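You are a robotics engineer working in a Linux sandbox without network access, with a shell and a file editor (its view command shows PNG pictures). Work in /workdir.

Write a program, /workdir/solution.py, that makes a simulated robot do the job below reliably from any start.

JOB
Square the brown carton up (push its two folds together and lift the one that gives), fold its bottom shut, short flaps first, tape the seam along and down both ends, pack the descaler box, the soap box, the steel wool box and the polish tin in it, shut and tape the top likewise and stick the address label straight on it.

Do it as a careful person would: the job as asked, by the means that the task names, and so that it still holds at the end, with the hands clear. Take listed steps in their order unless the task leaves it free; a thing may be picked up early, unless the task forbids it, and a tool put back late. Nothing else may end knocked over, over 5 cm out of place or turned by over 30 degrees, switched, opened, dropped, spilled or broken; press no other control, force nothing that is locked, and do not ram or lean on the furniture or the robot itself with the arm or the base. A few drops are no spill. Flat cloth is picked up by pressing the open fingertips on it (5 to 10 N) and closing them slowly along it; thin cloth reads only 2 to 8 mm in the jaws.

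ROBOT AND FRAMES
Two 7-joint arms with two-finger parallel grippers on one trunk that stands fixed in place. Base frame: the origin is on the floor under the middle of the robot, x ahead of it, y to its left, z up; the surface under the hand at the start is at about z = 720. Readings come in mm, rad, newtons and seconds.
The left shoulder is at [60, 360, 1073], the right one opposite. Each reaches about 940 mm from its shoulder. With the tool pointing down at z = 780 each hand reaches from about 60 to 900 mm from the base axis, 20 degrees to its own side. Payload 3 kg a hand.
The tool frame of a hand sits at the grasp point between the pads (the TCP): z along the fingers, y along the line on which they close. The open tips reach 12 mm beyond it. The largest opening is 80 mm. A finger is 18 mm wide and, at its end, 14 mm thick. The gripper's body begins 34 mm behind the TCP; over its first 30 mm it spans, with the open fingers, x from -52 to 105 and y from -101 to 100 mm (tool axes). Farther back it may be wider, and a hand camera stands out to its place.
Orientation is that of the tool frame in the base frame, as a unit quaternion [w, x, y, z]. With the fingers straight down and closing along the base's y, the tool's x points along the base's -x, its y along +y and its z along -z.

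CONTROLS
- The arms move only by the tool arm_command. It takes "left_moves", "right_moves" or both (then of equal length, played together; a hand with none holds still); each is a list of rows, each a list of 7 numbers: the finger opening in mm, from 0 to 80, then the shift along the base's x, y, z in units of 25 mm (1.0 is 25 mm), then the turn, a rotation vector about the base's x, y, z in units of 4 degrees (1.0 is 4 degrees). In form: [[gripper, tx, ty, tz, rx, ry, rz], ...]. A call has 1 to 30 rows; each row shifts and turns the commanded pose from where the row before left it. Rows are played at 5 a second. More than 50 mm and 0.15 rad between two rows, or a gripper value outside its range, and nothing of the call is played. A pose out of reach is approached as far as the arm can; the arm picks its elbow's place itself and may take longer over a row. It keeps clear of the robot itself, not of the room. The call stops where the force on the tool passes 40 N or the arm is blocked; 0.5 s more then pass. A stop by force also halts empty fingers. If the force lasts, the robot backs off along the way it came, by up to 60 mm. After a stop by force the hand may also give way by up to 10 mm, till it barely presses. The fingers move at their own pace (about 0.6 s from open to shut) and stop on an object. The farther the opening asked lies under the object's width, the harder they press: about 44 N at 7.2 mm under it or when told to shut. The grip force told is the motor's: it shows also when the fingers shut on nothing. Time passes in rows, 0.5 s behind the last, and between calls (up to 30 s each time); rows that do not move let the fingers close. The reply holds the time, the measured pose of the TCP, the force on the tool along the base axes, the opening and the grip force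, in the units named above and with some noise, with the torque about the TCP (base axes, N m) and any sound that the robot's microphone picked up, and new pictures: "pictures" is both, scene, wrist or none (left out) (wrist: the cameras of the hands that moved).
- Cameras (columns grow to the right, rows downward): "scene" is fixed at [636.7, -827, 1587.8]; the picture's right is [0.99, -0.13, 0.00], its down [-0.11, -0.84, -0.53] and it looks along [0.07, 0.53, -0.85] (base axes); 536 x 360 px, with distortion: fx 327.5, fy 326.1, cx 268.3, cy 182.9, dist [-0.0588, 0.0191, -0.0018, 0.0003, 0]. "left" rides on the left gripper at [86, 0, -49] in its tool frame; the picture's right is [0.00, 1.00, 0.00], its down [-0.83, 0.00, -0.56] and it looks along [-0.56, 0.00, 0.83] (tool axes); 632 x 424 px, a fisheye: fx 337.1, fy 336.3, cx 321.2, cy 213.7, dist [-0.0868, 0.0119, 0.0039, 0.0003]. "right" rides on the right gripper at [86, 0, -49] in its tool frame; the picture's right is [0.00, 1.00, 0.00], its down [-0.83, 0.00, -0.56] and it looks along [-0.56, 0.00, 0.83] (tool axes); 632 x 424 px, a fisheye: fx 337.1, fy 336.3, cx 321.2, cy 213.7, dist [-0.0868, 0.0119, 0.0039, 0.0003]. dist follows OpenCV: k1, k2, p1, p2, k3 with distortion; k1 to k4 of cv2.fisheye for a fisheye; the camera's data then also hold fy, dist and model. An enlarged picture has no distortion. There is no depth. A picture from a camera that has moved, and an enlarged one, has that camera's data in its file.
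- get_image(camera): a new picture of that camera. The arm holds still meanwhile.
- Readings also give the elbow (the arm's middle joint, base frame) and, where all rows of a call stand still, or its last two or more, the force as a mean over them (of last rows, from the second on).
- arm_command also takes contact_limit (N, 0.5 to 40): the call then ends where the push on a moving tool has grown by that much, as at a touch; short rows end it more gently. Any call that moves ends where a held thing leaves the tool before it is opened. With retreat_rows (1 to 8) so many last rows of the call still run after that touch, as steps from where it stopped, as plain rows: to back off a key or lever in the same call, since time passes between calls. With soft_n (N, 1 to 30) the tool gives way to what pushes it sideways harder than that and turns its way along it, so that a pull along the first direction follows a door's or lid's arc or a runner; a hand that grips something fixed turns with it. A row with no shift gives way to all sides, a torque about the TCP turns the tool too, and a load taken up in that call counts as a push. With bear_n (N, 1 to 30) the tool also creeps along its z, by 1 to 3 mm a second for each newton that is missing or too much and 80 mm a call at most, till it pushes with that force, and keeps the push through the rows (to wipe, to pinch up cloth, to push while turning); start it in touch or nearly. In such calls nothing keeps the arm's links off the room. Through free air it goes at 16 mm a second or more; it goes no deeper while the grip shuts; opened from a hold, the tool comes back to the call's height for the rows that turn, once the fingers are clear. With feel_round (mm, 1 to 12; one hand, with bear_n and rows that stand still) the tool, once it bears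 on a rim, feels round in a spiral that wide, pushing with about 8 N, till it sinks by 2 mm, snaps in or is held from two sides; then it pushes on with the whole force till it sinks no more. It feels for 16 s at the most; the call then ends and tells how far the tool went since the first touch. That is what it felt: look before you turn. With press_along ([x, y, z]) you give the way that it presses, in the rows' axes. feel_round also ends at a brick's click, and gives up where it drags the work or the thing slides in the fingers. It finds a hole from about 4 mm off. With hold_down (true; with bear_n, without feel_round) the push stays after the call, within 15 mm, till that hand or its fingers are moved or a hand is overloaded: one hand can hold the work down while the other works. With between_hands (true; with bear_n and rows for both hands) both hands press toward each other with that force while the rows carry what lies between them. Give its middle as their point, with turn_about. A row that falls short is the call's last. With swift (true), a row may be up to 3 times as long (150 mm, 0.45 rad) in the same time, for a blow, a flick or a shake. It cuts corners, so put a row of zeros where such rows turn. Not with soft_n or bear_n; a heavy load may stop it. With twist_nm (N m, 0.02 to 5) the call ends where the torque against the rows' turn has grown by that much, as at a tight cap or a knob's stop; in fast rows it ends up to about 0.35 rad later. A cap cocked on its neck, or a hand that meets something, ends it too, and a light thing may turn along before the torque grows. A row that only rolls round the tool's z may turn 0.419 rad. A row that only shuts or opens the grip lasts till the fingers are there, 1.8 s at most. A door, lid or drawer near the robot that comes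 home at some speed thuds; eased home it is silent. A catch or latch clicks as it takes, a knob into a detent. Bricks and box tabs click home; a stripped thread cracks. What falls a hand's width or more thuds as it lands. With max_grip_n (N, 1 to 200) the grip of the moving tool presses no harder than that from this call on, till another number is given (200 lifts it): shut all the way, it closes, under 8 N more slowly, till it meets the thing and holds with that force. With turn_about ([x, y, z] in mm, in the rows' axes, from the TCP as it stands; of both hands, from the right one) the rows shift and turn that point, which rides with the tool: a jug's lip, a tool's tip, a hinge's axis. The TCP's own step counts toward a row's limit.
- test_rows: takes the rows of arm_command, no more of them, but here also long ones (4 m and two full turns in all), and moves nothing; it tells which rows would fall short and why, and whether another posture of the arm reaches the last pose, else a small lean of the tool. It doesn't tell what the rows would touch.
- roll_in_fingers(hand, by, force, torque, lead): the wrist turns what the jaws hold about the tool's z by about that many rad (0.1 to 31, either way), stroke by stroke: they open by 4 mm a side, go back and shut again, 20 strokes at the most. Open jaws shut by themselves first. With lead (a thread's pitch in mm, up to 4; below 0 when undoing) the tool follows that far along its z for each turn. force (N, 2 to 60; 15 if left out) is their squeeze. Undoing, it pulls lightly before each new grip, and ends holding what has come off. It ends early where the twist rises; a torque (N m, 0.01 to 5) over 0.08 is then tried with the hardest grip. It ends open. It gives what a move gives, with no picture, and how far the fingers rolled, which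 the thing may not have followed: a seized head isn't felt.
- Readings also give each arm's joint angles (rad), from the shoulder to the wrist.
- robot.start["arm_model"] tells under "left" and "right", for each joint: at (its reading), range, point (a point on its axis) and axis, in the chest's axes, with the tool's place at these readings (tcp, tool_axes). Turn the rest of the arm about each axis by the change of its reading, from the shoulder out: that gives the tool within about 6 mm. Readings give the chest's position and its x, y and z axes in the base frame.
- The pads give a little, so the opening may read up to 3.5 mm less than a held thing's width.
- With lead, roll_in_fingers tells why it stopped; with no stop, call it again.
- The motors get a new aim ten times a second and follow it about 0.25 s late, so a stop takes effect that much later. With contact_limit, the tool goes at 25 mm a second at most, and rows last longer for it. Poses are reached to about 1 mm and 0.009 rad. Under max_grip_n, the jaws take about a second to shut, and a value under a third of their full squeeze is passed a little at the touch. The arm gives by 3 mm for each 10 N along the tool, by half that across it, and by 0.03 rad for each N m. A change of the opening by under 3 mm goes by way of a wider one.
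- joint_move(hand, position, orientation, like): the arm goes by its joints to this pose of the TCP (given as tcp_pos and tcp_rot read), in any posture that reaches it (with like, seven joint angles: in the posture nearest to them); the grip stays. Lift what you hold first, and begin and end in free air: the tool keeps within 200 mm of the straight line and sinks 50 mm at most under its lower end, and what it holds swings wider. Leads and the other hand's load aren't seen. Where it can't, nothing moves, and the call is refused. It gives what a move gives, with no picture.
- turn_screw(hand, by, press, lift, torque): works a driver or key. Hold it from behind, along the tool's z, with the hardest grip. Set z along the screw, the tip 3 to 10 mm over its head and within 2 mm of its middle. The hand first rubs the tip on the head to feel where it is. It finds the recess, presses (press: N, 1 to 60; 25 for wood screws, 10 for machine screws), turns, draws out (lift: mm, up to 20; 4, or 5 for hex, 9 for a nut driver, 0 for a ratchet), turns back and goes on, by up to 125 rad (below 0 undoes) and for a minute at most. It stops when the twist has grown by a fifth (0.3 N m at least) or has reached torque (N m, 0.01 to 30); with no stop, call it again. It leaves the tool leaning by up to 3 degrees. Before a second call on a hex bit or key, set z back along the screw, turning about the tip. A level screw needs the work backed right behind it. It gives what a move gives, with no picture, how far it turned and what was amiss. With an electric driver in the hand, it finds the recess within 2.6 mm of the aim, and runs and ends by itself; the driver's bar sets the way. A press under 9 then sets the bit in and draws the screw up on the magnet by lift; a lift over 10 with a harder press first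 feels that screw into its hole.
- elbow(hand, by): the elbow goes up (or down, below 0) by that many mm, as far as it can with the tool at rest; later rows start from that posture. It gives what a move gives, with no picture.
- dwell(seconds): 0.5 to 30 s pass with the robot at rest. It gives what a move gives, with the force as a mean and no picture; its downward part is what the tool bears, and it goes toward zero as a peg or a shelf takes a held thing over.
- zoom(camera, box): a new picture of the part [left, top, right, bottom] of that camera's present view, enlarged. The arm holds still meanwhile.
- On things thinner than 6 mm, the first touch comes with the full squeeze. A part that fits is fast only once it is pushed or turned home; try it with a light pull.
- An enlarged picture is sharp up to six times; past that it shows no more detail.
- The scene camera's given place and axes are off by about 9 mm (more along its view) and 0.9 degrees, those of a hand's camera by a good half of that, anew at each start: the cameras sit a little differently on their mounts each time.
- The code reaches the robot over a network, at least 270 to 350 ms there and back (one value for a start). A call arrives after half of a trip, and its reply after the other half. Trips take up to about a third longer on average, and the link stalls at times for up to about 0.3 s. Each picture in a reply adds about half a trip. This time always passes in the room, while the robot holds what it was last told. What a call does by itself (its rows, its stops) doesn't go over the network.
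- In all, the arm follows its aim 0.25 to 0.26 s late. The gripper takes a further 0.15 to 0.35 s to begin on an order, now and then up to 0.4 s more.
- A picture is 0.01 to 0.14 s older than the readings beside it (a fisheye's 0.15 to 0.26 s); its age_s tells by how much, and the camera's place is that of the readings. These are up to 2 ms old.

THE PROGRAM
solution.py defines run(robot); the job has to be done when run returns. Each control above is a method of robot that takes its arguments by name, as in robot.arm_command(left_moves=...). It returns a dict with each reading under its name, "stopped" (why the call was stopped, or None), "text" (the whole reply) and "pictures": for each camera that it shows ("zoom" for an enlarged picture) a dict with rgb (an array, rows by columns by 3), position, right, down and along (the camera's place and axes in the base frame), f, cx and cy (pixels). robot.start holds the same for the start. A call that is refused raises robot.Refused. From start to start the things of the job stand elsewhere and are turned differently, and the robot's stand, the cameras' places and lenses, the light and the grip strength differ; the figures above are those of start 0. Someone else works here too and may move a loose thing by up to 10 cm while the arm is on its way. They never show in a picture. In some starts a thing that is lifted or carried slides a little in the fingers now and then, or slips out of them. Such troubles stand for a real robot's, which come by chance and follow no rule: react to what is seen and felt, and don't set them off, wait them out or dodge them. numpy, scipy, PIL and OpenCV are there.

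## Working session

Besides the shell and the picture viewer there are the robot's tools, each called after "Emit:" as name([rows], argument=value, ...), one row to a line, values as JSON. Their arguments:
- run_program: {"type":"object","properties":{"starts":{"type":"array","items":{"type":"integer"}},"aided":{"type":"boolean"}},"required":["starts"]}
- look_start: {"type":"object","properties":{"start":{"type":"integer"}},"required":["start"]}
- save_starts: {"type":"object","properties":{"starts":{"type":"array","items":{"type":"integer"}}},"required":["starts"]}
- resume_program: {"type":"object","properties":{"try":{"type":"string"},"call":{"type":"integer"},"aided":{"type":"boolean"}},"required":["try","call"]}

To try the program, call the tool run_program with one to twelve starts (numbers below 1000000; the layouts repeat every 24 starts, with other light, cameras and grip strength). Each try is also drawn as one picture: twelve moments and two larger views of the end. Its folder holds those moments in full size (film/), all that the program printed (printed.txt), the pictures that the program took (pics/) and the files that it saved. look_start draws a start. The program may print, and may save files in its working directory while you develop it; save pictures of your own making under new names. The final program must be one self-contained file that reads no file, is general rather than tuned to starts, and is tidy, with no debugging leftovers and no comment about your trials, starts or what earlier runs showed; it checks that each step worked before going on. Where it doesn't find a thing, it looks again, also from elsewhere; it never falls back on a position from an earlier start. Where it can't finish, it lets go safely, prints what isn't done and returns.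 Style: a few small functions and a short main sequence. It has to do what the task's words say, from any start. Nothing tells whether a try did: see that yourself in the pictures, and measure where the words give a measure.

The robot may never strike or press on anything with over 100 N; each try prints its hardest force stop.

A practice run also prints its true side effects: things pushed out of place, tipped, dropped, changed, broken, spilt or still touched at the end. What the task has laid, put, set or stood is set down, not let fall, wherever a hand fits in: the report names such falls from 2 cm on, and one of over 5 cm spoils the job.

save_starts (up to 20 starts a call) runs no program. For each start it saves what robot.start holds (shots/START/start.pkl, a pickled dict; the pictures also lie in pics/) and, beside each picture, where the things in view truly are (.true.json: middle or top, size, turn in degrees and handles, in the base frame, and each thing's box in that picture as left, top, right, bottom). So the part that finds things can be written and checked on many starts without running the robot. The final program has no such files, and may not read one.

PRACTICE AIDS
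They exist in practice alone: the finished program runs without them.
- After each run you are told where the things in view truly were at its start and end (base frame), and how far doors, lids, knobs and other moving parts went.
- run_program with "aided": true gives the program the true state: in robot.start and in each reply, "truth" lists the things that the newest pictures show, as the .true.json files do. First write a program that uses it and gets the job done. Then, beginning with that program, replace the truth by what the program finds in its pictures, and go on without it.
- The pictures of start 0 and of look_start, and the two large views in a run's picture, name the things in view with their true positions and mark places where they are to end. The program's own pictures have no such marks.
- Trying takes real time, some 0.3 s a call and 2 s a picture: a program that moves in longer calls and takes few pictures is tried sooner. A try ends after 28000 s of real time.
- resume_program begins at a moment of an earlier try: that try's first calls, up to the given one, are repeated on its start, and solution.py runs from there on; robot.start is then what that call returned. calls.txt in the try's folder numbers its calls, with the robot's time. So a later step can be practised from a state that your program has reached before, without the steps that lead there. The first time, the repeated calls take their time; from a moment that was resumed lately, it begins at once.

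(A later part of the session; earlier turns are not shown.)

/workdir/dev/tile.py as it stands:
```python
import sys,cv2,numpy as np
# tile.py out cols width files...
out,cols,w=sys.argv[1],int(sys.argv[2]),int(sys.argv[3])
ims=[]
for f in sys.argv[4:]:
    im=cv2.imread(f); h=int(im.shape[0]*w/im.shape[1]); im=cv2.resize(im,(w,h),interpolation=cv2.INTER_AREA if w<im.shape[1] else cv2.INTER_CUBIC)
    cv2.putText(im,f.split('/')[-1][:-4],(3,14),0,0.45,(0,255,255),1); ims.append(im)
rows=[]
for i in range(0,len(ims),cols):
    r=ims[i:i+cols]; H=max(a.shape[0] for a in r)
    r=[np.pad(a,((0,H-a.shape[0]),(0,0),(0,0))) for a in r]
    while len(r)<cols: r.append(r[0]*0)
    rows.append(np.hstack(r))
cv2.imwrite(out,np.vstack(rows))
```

```bash
cd /workdir && cat runs/056_start21/log.txt | cut -c1-230 | head -190; nproc; free -g
```

```text
1 1s calibrate_cameras:467  l[540,82,1021] F[0,0,0] M[0.0,0.0,0.0] g80.1 r[577,-373,1020] F[0,0,0] M[0.0,-0.0,0.0] g80.1  
2 3s calibrate_cameras:470  l[640,62,1099] F[1,0,1] M[0.0,0.0,-0.0] g80.1 r[642,-352,1099] F[1,0,0] M[-0.0,0.0,-0.0] g80.1  
3 6s calibrate_cameras:470  l[599,200,1029] F[0,1,0] M[0.0,-0.0,-0.0] g80.1 r[617,-598,1102] F[-1,0,0] M[-0.0,0.0,-0.0] g80.1  
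4 10s calibrate_cameras:470  l[702,129,1050] F[-1,0,0] M[0.0,0.0,0.0] g80.1 r[702,-422,1048] F[0,0,0] M[0.0,0.0,-0.0] g80.1  
5 14s calibrate_cameras:470  l[658,60,1000] F[0,-1,0] M[-0.0,-0.0,0.0] g80.1 r[640,-419,1001] F[0,0,0] M[-0.0,0.0,-0.0] g80.1  
6 18s calibrate_cameras:470  l[681,102,1051] F[0,-1,0] M[-0.0,0.0,-0.0] g80.1 r[700,-329,1050] F[0,0,0] M[0.0,-0.0,0.0] g80.1  
7 26s __init__:500  l[641,60,1100] F[-1,0,1] M[0.0,0.0,0.0] g80.1  
9 29s __init__/find_goods:485  l[600,0,1040] F[1,0,0] M[0.0,-0.0,0.0] g80.1  
11 33s __init__:504  l[638,60,1100] F[0,0,0] M[0.0,0.0,0.0] g80.1  
13 37s __init__/park:511  l[485,257,1081] F[0,0,0] M[0.0,-0.0,-0.0] g80.1  
14 40s __init__/find_gun:478  r[621,-631,1078] F[0,1,1] M[-0.0,0.0,0.0] g80.1  
   gun (741.0,-663.6/10.1 s0.70)
   no truth find_gun 'tape gun'
17 46s draw_near/find_flat:518  r[620,-374,1100] F[1,0,0] M[0.0,0.0,0.0] g80.1  
   flat (709.6,-246.0/0.1 s0.56)
       ERR(-0.4,4.0/0.1)
20 54s open_up/draw_near:530  r[709,-332,790] F[0,0,0] M[0.0,-0.0,0.0] g80.1  
21 55s open_up/draw_near:531  r[707,-332,751] F[-1,1,1] M[-0.0,0.0,0.0] g80.1  
22 57s open_up/draw_near:532 B r[708,-332,745] F[-3,0,9] M[-0.2,0.1,-0.1] g80.1  
23 60s open_up/draw_near:534 B r[602,-335,745] F[3,1,8] M[-0.2,-0.0,0.1] g80.1  
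24 61s open_up/draw_near:535  r[599,-337,801] F[0,-1,0] M[0.0,0.0,-0.0] g80.1  
25 63s draw_near/find_flat:518  r[620,-338,1095] F[-1,1,0] M[0.0,-0.0,0.0] g80.1  
   flat (619.0,-251.4/-2.9 s0.56)
       ERR(0.0,2.6/0.1)
28 67s open_up/draw_near:530  r[614,-335,792] F[0,0,0] M[-0.0,0.0,-0.0] g80.1  
29 68s open_up/draw_near:531  r[614,-334,753] F[0,0,0] M[0.0,0.1,0.0] g80.1  
30 70s open_up/draw_near:532 B r[615,-335,745] F[-4,0,8] M[-0.2,0.0,-0.1] g80.1  
31 71s open_up/draw_near:534 B r[609,-335,746] F[3,0,6] M[-0.2,-0.1,0.1] g80.1  
32 72s open_up/draw_near:535  r[607,-334,802] F[0,0,0] M[-0.0,0.0,-0.0] g80.1  
33 75s draw_near/find_flat:518  r[621,-338,1096] F[0,0,0] M[0.0,0.0,0.0] g80.1  
   flat (616.0,-251.0/-2.8 s0.56)
       ERR(0.0,4.0/0.2)
36 79s open_up/draw_near:530  r[611,-335,793] F[-1,-1,0] M[-0.0,0.0,0.0] g80.1  
37 80s open_up/draw_near:531  r[612,-335,757] F[1,0,1] M[-0.0,0.0,-0.0] g80.1  
38 82s open_up/draw_near:532 B r[612,-334,745] F[-1,-1,8] M[-0.1,-0.0,0.0] g80.1  
39 83s open_up/draw_near:534 B r[610,-334,745] F[2,1,7] M[-0.3,-0.0,0.1] g80.0  
40 84s open_up/draw_near:535  r[606,-336,800] F[1,0,1] M[-0.0,0.0,-0.0] g80.1  
41 87s draw_near/find_flat:518  r[618,-336,1099] F[0,-1,0] M[-0.0,-0.0,0.0] g80.1  
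   flat (616.0,-251.6/-2.9 s0.56)
       ERR(0.0,3.4/0.1)
44 91s open_up/draw_near:530  r[611,-336,788] F[1,0,0] M[0.0,-0.0,0.0] g80.1  
45 92s open_up/draw_near:531  r[610,-336,751] F[0,0,0] M[0.0,-0.0,-0.0] g80.1  
46 94s open_up/draw_near:532 B r[610,-336,746] F[-2,0,8] M[-0.0,-0.0,-0.0] g80.1  
47 95s open_up/draw_near:534 B r[609,-335,745] F[-2,1,8] M[-0.4,0.0,-0.1] g80.1  
48 96s open_up/draw_near:535  r[609,-334,803] F[0,0,0] M[-0.0,0.0,0.0] g80.1  
49 99s draw_near/find_flat:518  r[618,-332,1098] F[0,0,1] M[0.0,0.0,0.0] g80.1  
   flat (615.6,-251.2/-2.7 s0.56)
       ERR(-0.4,3.8/0.3)
52 103s open_up/draw_near:530  r[612,-337,794] F[0,0,1] M[-0.1,0.0,0.0] g80.1  
53 104s open_up/draw_near:531  r[613,-338,753] F[0,0,2] M[-0.1,0.0,0.0] g80.1  
54 106s open_up/draw_near:532 B r[612,-339,745] F[-2,0,7] M[-0.1,0.1,-0.0] g80.1  
55 107s open_up/draw_near:534 B r[609,-336,745] F[0,-2,8] M[-0.1,-0.0,-0.1] g80.1  
56 108s open_up/draw_near:535  r[606,-335,802] F[0,0,0] M[0.0,0.0,-0.0] g80.1  
57 111s draw_near/find_flat:518  r[621,-334,1099] F[0,0,1] M[-0.0,0.0,-0.0] g80.1  
   flat (611.0,-248.4/-1.4 s0.56)
       ERR(0.0,3.6/-0.4)
60 116s open_up/push_folds:545  l[620,-112,861] F[0,0,1] M[-0.0,-0.0,0.0] g0.2 r[600,-562,860] F[-1,0,0] M[0.0,0.0,0.0] g0.1  
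61 117s open_up/push_folds:545  l[621,-115,745] F[0,0,0] M[0.0,0.0,-0.0] g0.2 r[600,-566,745] F[0,0,-1] M[0.0,0.0,0.0] g0.1  
62 119s open_up/push_folds:548  l[621,-113,732] F[-1,0,1] M[0.0,-0.0,0.0] g0.2 touch 
63 120s open_up/push_folds:549  l[620,-114,735] F[1,0,0] M[-0.0,0.0,0.0] g0.2  
64 122s open_up/push_folds:548  r[600,-565,732] F[0,0,0] M[-0.0,-0.0,0.0] g0.1 touch 
65 123s open_up/push_folds:549  r[600,-565,737] F[0,0,0] M[0.0,0.0,-0.0] g0.1  
66 124s open_up/push_folds:550  l[619,-135,736] F[0,0,0] M[0.0,0.0,0.0] g0.2  
67 125s open_up/push_folds:551  r[600,-558,737] F[0,-1,0] M[-0.0,0.0,-0.0] g0.1 touch 
68 128s open_up/push_folds:557  l[623,-133,735] F[1,15,2] M[0.2,0.0,-0.1] g0.2 r[601,-559,737] F[-1,-14,0] M[-0.2,0.0,-0.0] g0.1  
69 130s open_up/push_folds:557  l[623,-133,735] F[2,27,5] M[0.2,0.0,-0.1] g0.2 r[599,-558,739] F[-1,-25,1] M[-0.2,0.0,-0.0] g0.1  
70 132s open_up/push_folds:557  l[625,-133,735] F[0,34,7] M[0.3,0.0,-0.1] g0.2 r[598,-559,740] F[-2,-35,0] M[-0.3,0.0,-0.0] g0.1  
71 135s open_up/push_folds:562  r[599,-557,756] F[-2,-34,3] M[-0.3,0.0,-0.0] g0.1  
72 141s open_up/push_folds:563  r[602,-508,858] F[1,-10,3] M[0.0,-0.0,-0.0] g0.1  
73 150s open_up/push_folds:564    
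74 153s open_up/push_folds:565  r[600,-570,779] F[1,0,0] M[-0.0,0.0,-0.0] g0.1  
75 155s open_up/push_folds:566  l[621,-148,950] F[1,-1,-1] M[0.0,0.0,-0.0] g0.2 r[599,-570,950] F[0,-1,0] M[0.0,0.0,0.0] g0.1  
76 158s push_folds/park:511  l[479,264,1079] F[1,0,-1] M[0.0,0.0,0.0] g0.2  
77 162s open_up:575  r[617,-360,1100] F[0,1,0] M[-0.0,0.0,0.0] g79.3  
   opened ('(610.4,-274.4/-1.5 s0.53)', 17) ([610.0, -278.0, 722.0], -92.0, 0) {'backwall': 163}
80 167s roll_square:589  r[563,-500,998] F[0,0,1] M[-0.0,-0.0,-0.0] g16.2  
81 171s roll_square:590 J r[451,-439,887] F[-1,-2,0] M[0.0,0.0,-0.0] g16.2 q[-1.9,0.7,1.0,2.9,2.4,1.3,0.7]  
82 175s roll_square:591  r[450,-437,734] F[0,0,0] M[0.0,-0.0,0.0] g16.2  
83 177s roll_square:592  r[487,-442,739] F[-1,0,0] M[-0.0,0.0,-0.0] g16.2  
84 179s roll_square:593  r[487,-442,739] F[-1,0,0] M[-0.0,0.1,0.0] g2.9  
85 185s roll_square:595  r[486,-408,760] F[1,0,1] M[0.1,-0.0,-0.0] g2.9  
86 202s roll_square:596    
87 205s roll_square:597  r[486,-443,773] F[0,0,0] M[0.0,0.1,-0.0] g2.9  
88 207s roll_square:598  r[531,-474,773] F[0,0,-1] M[0.0,0.1,0.0] g2.9  
89 208s roll_square:599  r[531,-474,773] F[0,0,0] M[0.0,-0.0,-0.0] g24.8  
90 210s roll_square:600  r[470,-472,834] F[0,1,1] M[-0.0,0.0,-0.0] g24.8  
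   state (653.3,-355.5/-1.5 s0.00) ([650.0, -353.0, 722.0], -90.0, 0) {'backwall': 91} []
92 213s stand_up:608 J r[478,-381,895] F[-1,0,0] M[-0.0,-0.0,0.0] g24.8 q[-0.6,0.2,0.2,2.8,2.2,1.5,-1.5]  
93 215s stand_up:609  r[478,-381,895] F[0,-1,0] M[0.0,-0.0,0.0] g40.0  
94 217s stand_up:610  r[530,-352,895] F[0,-1,0] M[0.0,0.0,0.0] g40.0  
95 219s stand_up:611  r[531,-352,895] F[0,0,0] M[0.0,-0.1,-0.1] g3.4  
96 225s stand_up:614  r[637,-225,1002] F[0,0,0] M[0.1,-0.0,0.0] g3.2  
97 227s stand_up:616  r[638,-224,983] F[0,0,0] M[-0.0,-0.1,-0.0] g2.9 touch 
98 229s stand_up:617  r[637,-224,982] F[0,-1,0] M[0.0,-0.0,0.0] g30.1  
99 230s stand_up:618  r[638,-225,1104] F[0,0,0] M[0.0,0.0,0.0] g30.1  
   state  ([619.0, -396.0, 856.0], 0.0, 90) {'backwall': 95} []
101 234s shut_bottom/find_open:626  r[633,-312,1146] F[0,0,0] M[0.0,-0.0,0.0] g80.1  
   box ('(626.0,-309.4/-0.9 s0.47)', [1.5, 1.5, 0.0, 0.0]) ([619.0, -396.0, 856.0], 0.0, 90) {'backwall': 95}
       ERR(-1.1,0.1/-0.9) [0, 2]
104 238s level_short/fold_short:651  r[748,-336,1014] F[-1,0,0] M[0.0,-0.0,-0.0] g0.0  
105 240s level_short/fold_short:652  r[748,-335,1001] F[1,0,1] M[-0.0,0.0,0.0] g0.0 touch 
106 245s level_short/fold_short:653  r[666,-337,896] F[-1,-1,3] M[0.1,-0.0,-0.0] g0.0  
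107 247s level_short/fold_short:654  r[685,-336,999] F[0,0,0] M[0.0,0.0,0.0] g0.0  
108 249s level_short/find_open:626  r[625,-313,1144] F[0,0,0] M[0.0,0.0,0.0] g80.2  
   box ('(627.1,-312.5/-1.9 s0.47)', [57.0, 0.0, 0.0, 0.0]) ([623.0, -401.0, 856.0], -1.0, 90) {'rightB': 56, 'backwall': 92}
       ERR(0.0,2.1/-0.9) [2, 0]
111 253s level_short/crease_short:664  r[744,-342,998] F[0,0,0] M[-0.0,0.0,0.0] g80.2  
112 257s level_short/crease_short:665  r[742,-342,876] F[0,1,3] M[-0.0,0.2,-0.0] g80.2  
113 260s level_short/crease_short:666  r[727,-340,876] F[0,0,4] M[0.0,0.0,-0.0] g49.5  
114 262s level_short/crease_short:667  r[736,-341,875] F[0,0,0] M[0.0,0.0,-0.0] g20.1 STOP row 6 (right hand): the held thing left the tool; the commanded pose is now the measured  
115 264s level_short/crease_short:667  r[739,-342,875] F[0,0,2] M[0.0,0.0,0.0] g20.9  
116 270s level_short/crease_short:668    
117 272s level_short/crease_short:669  r[743,-342,874] F[-1,0,2] M[0.0,0.1,0.0] g80.3  
118 274s level_short/crease_short:671  r[726,-342,1012] F[1,0,-1] M[0.0,0.0,0.0] g80.3  
119 276s level_short/find_open:626  r[624,-314,1141] F[0,0,0] M[0.0,-0.0,0.0] g80.3  
   box ('(636.1,-323.2/2.7 s0.44)', [106.5, 0.0, 0.0, 0.0]) ([640.0, -410.0, 856.0], 3.0, 90) {'rightB': 108, 'backwall': 92}
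       ERR(-3.0,0.3/-0.3) [-2, 0]
122 280s level_short/fold_short:651  r[522,-356,1016] F[0,0,0] M[0.0,0.0,0.0] g0.0  
123 282s level_short/fold_short:652  r[523,-356,1001] F[-1,0,0] M[-0.0,-0.0,-0.0] g0.0 touch 
124 288s level_short/fold_short:653  r[600,-352,896] F[1,0,1] M[0.0,0.0,-0.0] g0.0  
125 290s level_short/fold_short:654  r[579,-353,996] F[0,-1,-1] M[0.0,-0.0,0.0] g0.0  
126 292s level_short/find_open:626  r[639,-325,1141] F[0,0,0] M[0.0,0.0,0.0] g79.8  
   box ('(631.7,-319.8/1.6 s0.44)', [91.5, 57.0, 0.0, 0.0]) ([632.0, -409.0, 856.0], 3.0, 90) {'leftB': 55, 'rightB': 91, 'backwall': 92}
       ERR(0.7,2.6/-1.4) [1, 2]
129 296s level_short/crease_short:664  r[515,-353,1002] F[1,0,0] M[-0.0,0.0,0.0] g79.8  
130 299s level_short/crease_short:665  r[517,-356,873] F[0,-1,3] M[0.0,-0.2,-0.0] g79.8  
131 301s level_short/crease_short:666  r[531,-354,873] F[0,0,0] M[0.0,-0.0,0.0] g50.3  
132 303s level_short/crease_short:667  r[522,-355,875] F[1,1,0] M[-0.0,-0.0,-0.0] g23.1 STOP row 6 (right hand): the held thing left the tool; the commanded pose is now the measured  
133 305s level_short/crease_short:667  r[521,-355,875] F[-1,-1,1] M[-0.0,-0.0,-0.0] g21.7 STOP row 1 (right hand): the held thing left the tool; the commanded pose is now the measured  
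134 306s level_short/crease_short:667  r[521,-355,875] F[1,0,2] M[0.0,-0.0,-0.0] g25.5  
135 312s level_short/crease_short:668    
136 314s level_short/crease_short:669  r[517,-354,875] F[1,0,1] M[0.0,-0.0,-0.0] g79.7  
137 317s level_short/crease_short:671  r[528,-354,1016] F[-1,-1,-1] M[0.0,0.0,0.0] g79.5  
138 319s level_short/find_open:626  r[630,-322,1142] F[0,1,-1] M[0.0,0.0,0.0] g79.5  
   box ('(617.3,-318.4/1.3 s0.44)', [91.5, 100.5, 0.0, 0.0]) ([618.0, -407.0, 856.0], 3.0, 90) {'rightB': 90, 'leftB': 94, 'backwall': 92}
       ERR(0.4,2.0/-1.7) [2, 6]
141 324s shut_bottom/right_beside:706  r[642,-492,1104] F[0,0,0] M[-0.0,-0.0,-0.0] g0.0  
142 328s shut_bottom/right_beside:707  r[643,-485,982] F[0,0,1] M[-0.0,0.0,-0.0] g0.0  
143 329s shut_bottom/left_beside:700  l[479,263,1080] F[0,0,0] M[-0.0,-0.0,0.0] g0.2  
144 332s shut_bottom/left_beside:701 J l[593,-58,1105] F[0,-1,0] M[-0.0,-0.0,-0.0] g0.2 q[-0.0,0.2,0.6,1.9,0.9,0.7,1.5]  
145 333s shut_bottom/fold_long:712  l[594,-192,986] F[-1,0,0] M[-0.0,0.0,0.0] g0.2 r[639,-449,981] F[0,0,0] M[0.0,0.0,-0.0] g0.0  
146 339s shut_bottom/fold_long:713  l[600,-292,926] F[0,1,5] M[-0.0,0.0,-0.0] g0.2 r[636,-357,927] F[2,0,6] M[0.0,-0.0,0.0] g0.0  
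147 341s shut_bottom/take_over:727 B r[635,-356,923] F[-2,-1,13] M[0.0,0.0,-0.0] g0.0  
148 342s take_over/press_at:719  l[601,-292,946] F[0,1,3] M[0.0,-0.0,0.0] g0.2  
149 344s take_over/press_at:720  l[587,-319,945] F[0,0,3] M[-0.0,-0.0,-0.0] g0.2  
150 345s take_over/press_at:721  l[587,-319,942] F[1,-1,2] M[0.0,0.0,0.0] g0.2 touch 
151 347s take_over/press_at:722 B l[587,-321,923] F[-1,-5,10] M[-0.0,-0.0,-0.0] g0.2  
152 349s shut_bottom/take_over:729  r[635,-486,1026] F[-1,1,0] M[-0.0,0.0,-0.0] g0.0  
   state  ([618.0, -404.0, 856.0], 2.0, 90) {'frontB': 90, 'backB': 87, 'rightB': 91, 'leftB': 94, 'backwall': 92} []
154 353s take_gun/find_gun:478  r[619,-603,1073] F[0,0,0] M[-0.0,-0.0,0.0] g79.9  
   gun (741.0,-664.0/10.7 s0.69)
   no truth find_gun 'tape gun'
157 357s tape_seam/take_gun:768  r[695,-690,803] F[0,0,0] M[0.0,0.0,0.0] g55.8  
158 360s tape_seam/take_gun:769  r[694,-691,753] F[0,0,0] M[-0.0,0.0,0.0] g55.8  
159 362s tape_seam/take_gun:769  r[694,-691,752] F[1,1,0] M[-0.0,0.0,-0.1] g21.8  
160 365s tape_seam/take_gun:770  r[695,-691,949] F[0,-1,-4] M[-0.1,0.3,-0.0] g21.8  
161 368s tape_seam/tape_far_end:800  r[627,-500,1121] F[0,1,-5] M[-0.0,0.3,0.0] g21.8  
162 372s tape_seam/tape_far_end:801  r[781,-315,1043] F[0,0,-3] M[0.0,0.1,0.0] g21.8  
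163 374s tape_seam/tape_far_end:802  r[767,-316,1045] F[2,0,-4] M[-0.1,-0.2,-0.0] g21.8 touch 
164 375s tape_seam/tape_far_end:803 B r[766,-316,1044] F[4,0,-4] M[0.0,-0.6,-0.1] g21.8  
165 378s tape_seam/tape_far_end:804 B r[765,-316,1097] F[5,0,-4] M[-0.0,-0.8,-0.0] g21.8 q[-0.4,0.8,0.3,1.3,1.3,1.7,1.0]  TXT ['heard: rip, rip']
166 380s tape_seam/tape_far_end:806  r[684,-319,1112] F[0,1,0] M[-0.0,0.1,-0.0] g21.8 q[-0.5,0.5,0.3,1.7,1.3,1.8,0.6]  TXT ['heard: rip']
167 382s tape_seam/tape_far_end:808 B r[684,-319,1111] F[-1,0,4] M[0.0,0.1,0.0] g21.8  
   state  ([618.0, -404.0, 856.0], 2.0, 90) {'frontB': 90, 'leftB': 94, 'backB': 90, 'rightB': 91, 'backwall': 92} []
169 384s tape_seam/press_at:719  l[588,-319,935] F[0,1,0] M[0.0,0.0,0.0] g0.2  
170 386s tape_seam/press_at:720  l[582,-245,935] F[-1,-1,-1] M[-0.0,0.0,0.0] g0.2  
171 387s tape_seam/press_at:721  l[584,-246,923] F[0,0,2] M[-0.0,0.0,-0.0] g0.2 touch 
172 389s tape_seam/press_at:722 B l[584,-246,923] F[-2,0,16] M[-0.1,0.0,0.0] g0.2  
173 396s tape_seam:834 B r[473,-330,1110] F[1,0,5] M[-0.0,-0.3,0.0] g21.8 q[-0.6,-0.0,0.2,2.4,1.2,1.9,0.4]  TXT ['heard: rip, rip, rip, rip, rip, rip']
174 398s tape_seam/tape_near_end:815  r[385,-335,1067] F[1,-1,3] M[-0.0,-0.5,-0.0] g21.8 q[-0.7,-0.1,0.1,2.6,1.1,1.9,-0.3]  TXT ['heard: rip']
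175 400s tape_seam/tape_near_end:816 B r[385,-335,1067] F[0,0,4] M[-0.0,-0.5,-0.1] g21.8  
176 403s tape_seam/tape_near_end:818  r[321,-338,1007] F[0,0,-5] M[0.0,0.3,-0.0] g21.8  
177 405s tape_seam/tape_near_end:820 B r[326,-338,1007] F[-4,1,-3] M[0.0,0.7,0.0] g21.8 q[-0.7,-0.1,0.0,2.7,0.9,1.9,-0.7]  TXT ['heard: rip']
178 408s tape_seam/tape_near_end:821 B r[326,-338,961] F[-5,0,-4] M[-0.0,0.8,0.0] g21.8 q[-0.7,0.1,0.1,2.7,0.9,1.8,-0.8]  TXT ['heard: rip']
179 411s tape_seam/tape_near_end:823  r[392,-333,1019] F[-5,-1,-3] M[-0.2,0.9,-0.2] g21.8 q[-0.6,0.0,0.1,2.6,1.0,1.8,-0.2]  TXT ['heard: snap']
180 414s tape_seam/tape_near_end:825  r[418,-484,1151] F[-1,0,-4] M[-0.0,0.3,0.0] g21.8  
   state  ([622.0, -404.0, 856.0], 3.0, 90) {'frontB': 90, 'leftB': 94, 'backB': 90, 'rightB': 91, 'backwall': 92, 'backT': 2} []
182 418s tape_seam/return_gun:778  r[695,-690,904] F[-1,-1,-5] M[-0.1,0.3,0.0] g21.8  
183 420s tape_seam/return_gun:779  r[693,-688,786] F[0,-1,-4] M[-0.1,0.3,-0.0] g21.8  
184 422s tape_seam/return_gun:780  r[693,-687,752] F[0,0,-4] M[-0.1,0.3,-0.0] g21.8 touch 
185 425s tape_seam/return_gun:781  r[693,-687,751] F[1,0,-1] M[0.0,0.0,0.0] g55.7  
186 427s tape_seam/return_gun:782  r[694,-689,949] F[0,1,-1] M[0.0,0.0,-0.0] g55.7  
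   state  ([622.0, -404.0, 856.0], 3.0, 90) {'backB': 90, 'backwall': 92, 'leftB': 94, 'frontB': 90, 'rightB': 91, 'backT': 2} []
188 430s turn_over:848  r[623,-680,998] F[-1,0,0] M[0.0,0.0,0.0] g15.8  
189 433s turn_over:849 J r[560,-680,950] F[0,0,0] M[-0.0,-0.0,0.0] g15.8 q[-1.9,0.8,1.1,2.3,2.0,0.8,0.1]  
190 437s turn_over:850  r[474,-416,744] F[0,-1,0] M[-0.0,-0.0,0.0] g15.8  
191 440s turn_over:851  r[512,-414,744] F[-7,-8,2] M[0.1,-0.0,0.1] g15.0  
192 442s turn_over:852  r[515,-411,744] F[0,0,0] M[-0.0,0.0,0.0] g0.0  
END 192 ([647.0, -390.0, 856.0], 11.0, 90) {'backB': 90, 'backwall': 92, 'leftB': 94, 'frontB': 90, 'rightB': 91, 'leftT': 3}
2
               total        used        free      shared  buff/cache   available
Mem:               3           0           3           0           0           3
Swap:              0           0           0
```

View /workdir/start0/pics/000_scene.png

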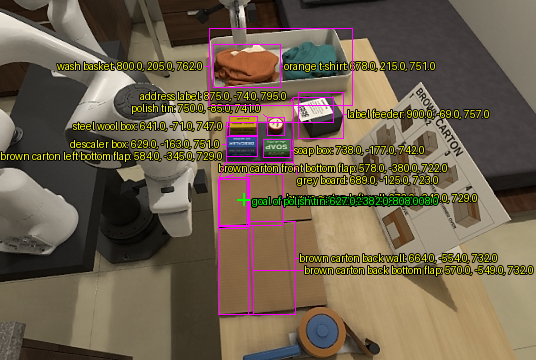

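```bash
cd /workdir && ls runs/056_start21 runs/056_start21/pics | head -80; ls runs/046_start21 runs/046_start21/pics runs/053_start21/pics runs/050_start21/pics| head -120; cat dev/tv.py; cat dev/kin.py; sed -n 1,200p dev/u.py
```

```text
runs/056_start21:
calls.txt
film
film.png
log.txt
looks.pkl
pics
printed.txt
solution.py

runs/056_start21/pics:
000_left.json
000_left.png
000_right.json
000_right.png
000_scene.json
000_scene.png
002_left.json
002_left.png
002_right.json
002_right.png
003_left.json
003_left.png
003_right.json
003_right.png
005_left.json
005_left.png
005_right.json
005_right.png
006_left.json
006_left.png
006_right.json
006_right.png
008_left.json
008_left.png
008_right.json
008_right.png
011_left.json
011_left.png
013_left.json
013_left.png
016_left.json
016_left.png
020_right.json
020_right.png
021_scene.json
021_scene.png
023_right.json
023_right.png
024_scene.json
024_scene.png
033_right.json
033_right.png
034_scene.json
034_scene.png
042_right.json
042_right.png
043_scene.json
043_scene.png
051_right.json
051_right.png
052_scene.json
052_scene.png
060_right.json
060_right.png
061_scene.json
061_scene.png
069_right.json
069_right.png
070_scene.json
070_scene.png
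094_right.json
094_right.png
095_scene.json
095_scene.png
110_scene.json
110_scene.png
120_scene.json
120_scene.png
122_right.json
runs/046_start21:
calls.txt
film
film.png
pics
printed.txt
solution.py

runs/046_start21/pics:
247_right.json
247_right.png
248_right.json
248_right.png
254_right.json
254_right.png
267_right.json
267_right.png
269_right.json
269_right.png
275_right.json
275_right.png
284_right.json
284_right.png
285_right.json
285_right.png
292_right.json
292_right.png
300_right.json
300_right.png
301_right.json
301_right.png
308_right.json
308_right.png
316_right.json
316_right.png
318_right.json
318_right.png
319_scene.json
319_scene.png

runs/050_start21/pics:
400_scene.json
400_scene.png
402_right.json
402_right.png
404_right.json
404_right.png
406_right.json
406_right.png
408_right.json
408_right.png
410_right.json
410_right.png
415_right.json
415_right.png
417_right.json
417_right.png
419_right.json
419_right.png
421_right.json
421_right.png
424_right.json
424_right.png
426_right.json
426_right.png
428_right.json
428_right.png
430_right.json
430_right.png
439_scene.json
439_scene.png
442_scene.json
442_scene.png
443_zoom.json
443_zoom.png
444_scene.json
444_scene.png
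447_right.json
447_right.png

runs/053_start21/pics:
450_right.json
450_right.png
455_right.json
455_right.png
460_left.json
460_left.png
461_right.json
461_right.png
463_left.json
463_left.png
465_left.json
465_left.png
467_left.json
467_left.png
469_left.json
469_left.png
471_left.json
471_left.png
473_left.json
473_left.png
475_left.json
475_left.png
477_left.json
477_left.png
479_left.json
479_left.png
import sys,pickle,time,glob,os
exec(''.join(open(f).read() for f in sorted(glob.glob('/workdir/src/[a-c]_*.py'))))
np.set_printoptions(precision=1,suppress=True,linewidth=200)
STARTS=(0,1,2,3,4,6,8,9,11,12,14,17)
def survey(s):
    S=pickle.load(open(f'/workdir/runs/054_start{s}/survey.pkl','rb')); T={t['name']:t for r in S for t in r['truth']}
    f=f'/tmp/m{s}.pkl'
    if not os.path.exists(f): pickle.dump({h:calibrate([r['pictures'][h] for r in S[1:]]) for h in (LEFT,RIGHT)},open(f,'wb'))
    M=pickle.load(open(f,'rb'))
    return {h:[View(r['pictures'][h],M[h]) for r in S[1:]] for h in M},T
def ortho(v,place,xs,ys,z,step=1): return np.nan_to_num(v.colours(patch(place,xs,ys,z,step))).astype(np.uint8)[::-1]
def save(f,im): cv2.imwrite(f,np.ascontiguousarray(im[:,:,::-1]))
def draw(v,lines,place,col=(255,0,255),im=None):
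    im=v.rgb.copy() if im is None else im
    for a,b in lines:
        for t in np.linspace(0,1,max(2,int(np.linalg.norm(vec(*a)-vec(*b))/8))):
            u=v.project(place(*(vec(*a)*(1-t)+vec(*b)*t))); 
            if 0<=u[0]<im.shape[1]-1 and 0<=u[1]<im.shape[0]-1: im[int(round(u[1])),int(round(u[0]))]=col
    return im
def err(p,t,dyaw=0,per=360): return vec(*(p.origin[:2]-t['centre'][:2]),wrap(p.yaw-t['yaw']-dyaw,per))
import sys,pickle; sys.path.insert(0,'/workdir/dev')
from lib0 import *
_s=pickle.load(open('/workdir/shots/0/start.pkl','rb'))
def rodr(a,t):
    K=np.array([[0,-a[2],a[1]],[a[2],0,-a[0]],[-a[1],a[0],0]]); return np.eye(3)+np.sin(t)*K+(1-np.cos(t))*K@K
class Arm:
    def __init__(s,h):
        m=_s['arm_model'][h]; s.h=h; s.at=A(m['at']); s.lo,s.hi=A(m['range']).T; s.pt=A(m['point'])+A(0,0,1073); s.ax=[unit(a) for a in m['axis']]
        s.tcp=A(m['tcp'])+A(0,0,1073); s.Rt=A(m['tool_axes']).T
    def fk(s,q):
        R=np.eye(3); t=np.zeros(3); P=[];W=[]
        for i in range(7):
            P.append(R@s.pt[i]+t); W.append(R@s.ax[i]); Ri=rodr(s.ax[i],q[i]-s.at[i])
            t=t+R@(s.pt[i]-Ri@s.pt[i]); R=R@Ri
        return R@s.tcp+t,R@s.Rt,np.array(P),np.array(W)
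    def ik(s,p,R,q0=None,it=80):
        q=(s.at if q0 is None else A(q0)).copy(); mid=(s.lo+s.hi)/2; half=(s.hi-s.lo)/2
        for k in range(it):
            x,Rx,P,W=s.fk(q); e=np.r_[(A(p)-x)/300,Rot.from_matrix(R@Rx.T).as_rotvec()]
            if np.abs(e).max()<1e-3 and k>8: break
            J=np.vstack([np.cross(W,x-P).T/300,W.T]); w=np.ones(7)
            for _ in range(2):
                Jw=J*w; Ji=Jw.T@np.linalg.inv(Jw@Jw.T+1e-3*np.eye(6)); g=-0.15*((q-mid)/half)**7*(k<it-15)
                dq=w*(Ji@e+(np.eye(7)-Ji@Jw)@g); w=np.where(((q<=s.lo)&(dq<0))|((q>=s.hi)&(dq>0)),0,w)
            q=np.clip(q+dq*min(1,0.3/max(np.abs(dq).max(),1e-9)),s.lo,s.hi)
        x,Rx,P,W=s.fk(q)
        return q,np.linalg.norm(A(p)-x)+300*np.linalg.norm(Rot.from_matrix(R@Rx.T).as_rotvec())
    def any(s,p,R,n=8):
        rng=np.random.default_rng(0); best=(None,1e9)
        for i in range(n):
            q0=s.at+(rng.normal(size=7)*A(.4,.3,.6,.3,1.2,.8,1.2) if i else 0); q,e=s.ik(p,R,np.clip(q0,s.lo,s.hi))
            if e<best[1]: best=(q,e)
            if e<2: break
        return best
    def margin(s,q): return np.minimum(q-s.lo,s.hi-q).min()
ARM={h:Arm(h) for h in('left','right')}
from scipy.optimize import least_squares
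def _solve(s,p,R,q0,w=0.02,near=0):
    mid=(s.lo+s.hi)/2; half=(s.hi-s.lo)/2; q0=np.clip(q0,s.lo+1e-3,s.hi-1e-3)
    def f(q):
        x,Rx,P,W=s.fk(q); return np.r_[(x-A(p))/300,Rot.from_matrix(Rx@R.T).as_rotvec(),w*((q-mid)/half)**5*0.3,near*(q-q0)]
    def j(q):
        x,Rx,P,W=s.fk(q); return np.vstack([np.cross(W,x-P).T/300,W.T,np.diag(w*1.5*((q-mid)/half)**4/half),near*np.eye(7)])
    r=least_squares(f,q0,j,bounds=(s.lo,s.hi),max_nfev=60); e=r.fun
    return r.x,300*(np.linalg.norm(e[:3])+np.linalg.norm(e[3:6]))
def sols(h,p,R,n=12):
    s=ARM[h]; rng=np.random.default_rng(0); out=[]
    for i in range(n):
        q0=s.at+(rng.normal(size=7)*A(.5,.3,.8,.3,1.5,.8,1.5) if i else 0); q,e=_solve(s,p,R,q0)
        if e<3 and all(np.abs(q-o).max()>.7 for o in out): out.append(q)
    return out
def track(h,poses,q):
    out=[]
    for p,R in poses:
        q,e=_solve(ARM[h],p,R,q,near=0.004); out.append((q,e))
    return out
def ps(h,p,R,tag=''):
    S=sols(h,p,R); print(tag,h,A(p),'NONE' if not S else '')
    for q in S: print('     ',np.round(q,2).tolist(),'margin %.2f'%ARM[h].margin(q),'elbow',ARM[h].fk(q)[2][3])
import sys,json; sys.path.insert(0,'/workdir/dev')
from lib0 import *
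def load(f):
    f=f.replace('.png','')
    p=json.load(open(f+'.json')); p['rgb']=cv2.imread(f+'.png')[:,:,::-1].copy(); return p
def tri(obs):
    M=np.zeros((3,3)); b=np.zeros(3); L=[]
    for p,u,v in obs:
        d=ray(p,u,v); N=np.eye(3)-np.outer(d,d); M+=N; b+=N@A(p['position']); L.append((N,A(p['position'])))
    x=np.linalg.solve(M,b); return x,[round(float(np.linalg.norm(N@(x-o))),1) for N,o in L]
def ortho(p,o,ex,ey,w,h,s=1):
    "picture of the plane through o; columns along ex, rows along ey; w,h mm; s px/mm"
    u,v=np.meshgrid(np.arange(int(w*s))/s-w/2,np.arange(int(h*s))/s-h/2)
    P=A(o)+u[...,None]*A(ex)+v[...,None]*A(ey); q=proj(p,P).astype(np.float32)
    return cv2.remap(p['rgb'],q[...,0],q[...,1],cv2.INTER_CUBIC)
def save(f,im): cv2.imwrite(f,np.ascontiguousarray(im[:,:,::-1]))
```

```bash
cd /workdir && python3 dev/tile.py view/a.png 3 520 runs/046_start21/pics/{247,267,284,300,316,318}_right.png && python3 dev/tile.py view/b.png 3 520 runs/053_start21/pics/{450_right,455_right,461_right,463_left,471_left,479_left}.png && cat runs/046_start21/printed.txt | cut -c1-200 | head -80; cat runs/053_start21/printed.txt | cut -c1-200
```

```text
box [ 649.8 -329.5  818. ] -1.0
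  SHORT 4 right 7 0 [0.32, 0.74, 0.22, 1.16, -0.16, 1.26, 0.54]
[6] at W r [729.6 -21.2 758.9] F [-0.3 -0.6  0.2] M [0.04, 0.01, 0.01] g 68.1 q [0.35, 1.08, 0.17, 1.2, -0.19, 0.88, 0.56]
[7] grip r [729.7 -21.5 758.7] F [ 0.4 -0.2  2.1] M [-0.06, -0.01, 0.04] g 49.6
  inhand [-5.  -0.2 11.6] 0 want (-7, 0, 15.0)
[10] lift r [ 728.   -21.8 1027.1] F [-0.1  0.3  0. ] M [-0.02, 0.0, 0.02] g 49.6
  TXT 12 ['the right forearm leant on something, up to 10 N']
[12] low r [ 667.3 -304.1  766.9] F [0.7 0.2 0.5] M [0.04, 0.03, 0.02] g 49.5 q [-0.13, 0.67, 0.2, 2.02, -0.35, 0.37, -1.22]
  STOP 13 stopped in row 1 (right hand): the arm was blocked (forearm on something outside); the commanded pose is now t
[13] touch r [ 671.4 -301.8  768.6] F [-0.4 -0.9 -0.1] M [0.0, -0.01, 0.02] g 49.5
tips [ 22.4  28.1 -61.3]
  TXT 14 ['the right forearm leant on something, up to 12 N']
  TXT 15 ['the right forearm leant on something, up to 9 N']
[16] beside r [ 630.6 -303.5  765.8] F [-1.  -0.3 -0.3] M [0.0, -0.02, -0.02] g 0.1
[17] pushed r [ 662.2 -302.7  765.3] F [-0.5 -0.9 -0.1] M [-0.01, 0.01, 0.01] g 0.1
[18] opened r [ 663.  -304.5  765.8] F [-0.5  0.1 -0.1] M [0.02, 0.04, 0.0] g 69.9
box [ 654.8 -329.5  818. ] -1.0
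      steel wool box [ 82.6  35.  -70. ] 90.0 0
[25] at T r [625.7 -19.6 751.8] F [-0.3  1.3  0.4] M [-0.04, -0.01, 0.0] g 71.9 q [0.38, 0.82, 0.18, 1.76, -0.57, 0.56, 1.51]
[26] grip r [626.  -20.  751.8] F [-0.6 -0.1 -0.4] M [-0.06, 0.01, -0.04] g 52.7
  inhand [ 1.5 -0.3 10.4] 0 want (0, 0, 11.5)
[29] lift r [ 626.6  -20.4 1023.7] F [-0.3 -0.3 -1.9] M [0.0, 0.0, 0.02] g 52.7
[31] low r [ 657.8 -369.2  762.5] F [-0.7  0.1 -1.6] M [-0.01, -0.02, -0.02] g 52.7 q [0.02, 0.66, -0.02, 1.98, -0.33, 0.52, 1.88]
  STOP 32 stopped in row 1 (right hand): the arm was blocked (forearm on something outside); the commanded pose is now t
[32] touch r [ 664.1 -370.9  762.2] F [ 0.   0.3 -0.5] M [0.03, 0.01, 0.03] g 52.7
tips [ 10.  -43.3 -67.6]
  TXT 33 ['the right forearm leant on something, up to 15 N']
  TXT 34 ['the right forearm leant on something, up to 18 N']
box [ 652.3 -328.6  818. ] -2.0
      steel wool box [ 83.6  34.5 -70. ] 90.0 0
      polish tin [ 10.1 -40.1 -79. ] -151.0 0
[40] at S r [614.8  68.2 754.3] F [ 0.6  0.5 -0.7] M [0.0, 0.03, 0.01] g 72.0 q [0.38, 0.9, 0.28, 1.67, 0.1, 0.44, 0.46]
[41] grip r [614.7  68.1 754. ] F [-0.5 -1.1 -0.3] M [0.03, 0.0, -0.03] g 57.9
  inhand [-10.5  -1.1  12.7] 0 want (-11, 0, 12.0)
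[44] lift r [ 613.6   58.4 1023.7] F [ 0.   0.2 -1.8] M [-0.02, -0.01, 0.02] g 57.9
[46] low r [ 653.8 -301.9  760.5] F [ 0.   0.2 -1.3] M [-0.03, 0.03, 0.01] g 57.9 q [-0.12, 0.68, 0.2, 2.0, -0.27, 0.49, -1.25]
  STOP 47 touch
[47] touch r [ 653.6 -301.9  758.2] F [-0.4  0.  -0.4] M [0.03, 0.02, 0.02] g 57.8
tips [  0.4  26.7 -71.8]
box [ 652.3 -328.6  818. ] -2.0
      soap box [  4.4  36.7 -78. ] 87.0 0
      steel wool box [ 83.6  34.5 -70. ] 90.0 0
      polish tin [ 10.1 -40.1 -79. ] -151.0 0
[55] at D r [729.9  67.3 763.9] F [ 0.9  0.5 -0.7] M [-0.03, 0.0, -0.02] g 62.0 q [0.39, 1.18, 0.23, 1.07, 0.08, 0.77, 0.41]
[56] grip r [730.2  67.3 765.4] F [-1.1  0.   3.1] M [-0.15, 0.06, 0.0] g 50.4
  inhand [ 0.5 -2.1 35.7] 18 want (-6, 0, 17.0)
[59] lift r [ 728.9   61.4 1035.3] F [-0.2  0.1 -1.4] M [-0.02, 0.02, 0.0] g 44.6
  SHORT 61 right 9 1 [-0.16, 0.56, 0.25, 2.03, -0.25, 0.56, -1.28]
[61] low r [ 655.5 -305.3  813.6] F [-0.6 -1.5 17.3] M [-0.01, 0.04, 0.0] g 44.3 q [-0.16, 0.56, 0.25, 2.03, -0.25, 0.56, -1.28]
  STOP 62 touch
[62] touch r [ 654.5 -305.4  812.7] F [ 0.5  0.5 -1.1] M [0.0, -0.04, 0.01] g 44.5
tips [  1.4  23.2 -17.3]
box [ 652.3 -328.6  818. ] -2.0
      descaler box [  0.7  28.6 -37. ] 88.0 0
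      soap box [  4.4  36.7 -78. ] 87.0 0
      steel wool box [ 83.6  34.5 -70. ] 90.0 0
      polish tin [ 10.1 -40.1 -79. ] -151.0 0
   T ([652.0, -242.0, 772.0], -2.0, 90) {'leftT': 9, 'rightT': -1, 'backwall': 92, 'leftwall': 88, 'rightwall': 88, 'frontB': 90, 'backB': 90, 'leftB': 90}
  STOP 2 touch
  SHORT 13 right 6 1 [0.3, 1.24, 0.3, 0.98, -1.56, 0.48, 0.01]
[14] pinch r [836.3  25.3 817.4] F [3.7 0.3 7.9] M [0.05, -0.28, 0.01] g 0.4
      (array([224.4, 365.6,  -6. ]), -90.0, 40, [795.0, 842.0])
[18] up r [765.   26.  937.8] F [ 1.  -0.3 -0.4] M [0.02, 0.01, 0.0] g 0.4
      (array([146.4, 363.8,  72. ]), -90.0, 51, [854.0, 939.0])
  SHORT 19 right 8 0 [-0.18, 0.14, 0.17, 2.3, -1.49, 0.03, -0.08]
[24] over r [ 629.3 -294.9  944.2] F [0.5 0.1 0.1] M [-0.01, 0.04, -0.01] g 0.4
      (array([15.7, 37.1, 73. ]), -92.0, 59, [850.0, 946.0])
[26] z85 r [ 630.2 -290.3  922.7] F [-0.2 -0.4 -0.1] M [-0.01, 0.01, -0.05] g 0.4
      (array([16.6, 41.1, 52. ]), -92.0, 59, [829.0, 925.0])
[28] z65 r [ 615.  -290.2  900. ] F [-0.3 -0.3 -0.6] M [-0.01, -0.03, 0.01] g 0.4
      (array([11.6, 39.9, 38. ]), -92.0, 43, [824.0, 902.0])
[30] z45 r [ 604.8 -289.1  879.4] F [ 0.1 -0.2 -0.4] M [0.0, -0.02, -0.01] g 0.4
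      (array([ 6.5, 41.8, 28. ]), -92.0, 29, [824.0, 881.0])
[32] z25 r [ 596.1 -287.4  860.6] F [ 2.  -1.6 -0.7] M [0.18, -0.08, -0.03] g 0.4
      (array([ 0.5, 42.5, 18. ]), -92.0, 6, [824.0, 862.0])
  SHORT 33 right 9 1 [-0.27, 0.37, 0.3, 2.25, -2.27, 0.15, 0.68]
[34] z10 r [ 594.4 -287.5  853.6] F [-0.5  1.6 21.2] M [0.12, -0.4, 0.0] g 0.4
      (array([-0.5, 42.5, 15. ]), -92.0, 2, [824.0, 855.0])
[36] open r [ 594.3 -289.9  844.6] F [ 2.6  3.  11.9] M [0.06, 0.07, -0.03] g 11.1
      (array([-0.4, 40.5,  9. ]), -92.0, 0, [824.0, 844.0])
[38] x-53 r [ 584.2 -289.8  845.2] F [ 3.7 -1.1  7.9] M [0.01, 0.0, -0.02] g 11.2
      (array([-9.4, 40.2,  9. ]), -92.0, 0, [824.0, 844.0])
[40] x-63 r [ 573.4 -289.7  846. ] F [ 1.6 -0.5  2.9] M [-0.03, -0.01, 0.03] g 11.5
      (array([-18.4,  40.9,   8. ]), -91.0, 0, [824.0, 842.0])
[42] x-80 r [ 555.  -285.7  847.7] F [-0.1 -0.1 -0.2] M [-0.05, 0.0, -0.03] g 11.8
      (array([-24.5,  41.7,   0. ]), -91.0, 0, [824.0, 826.0])
```

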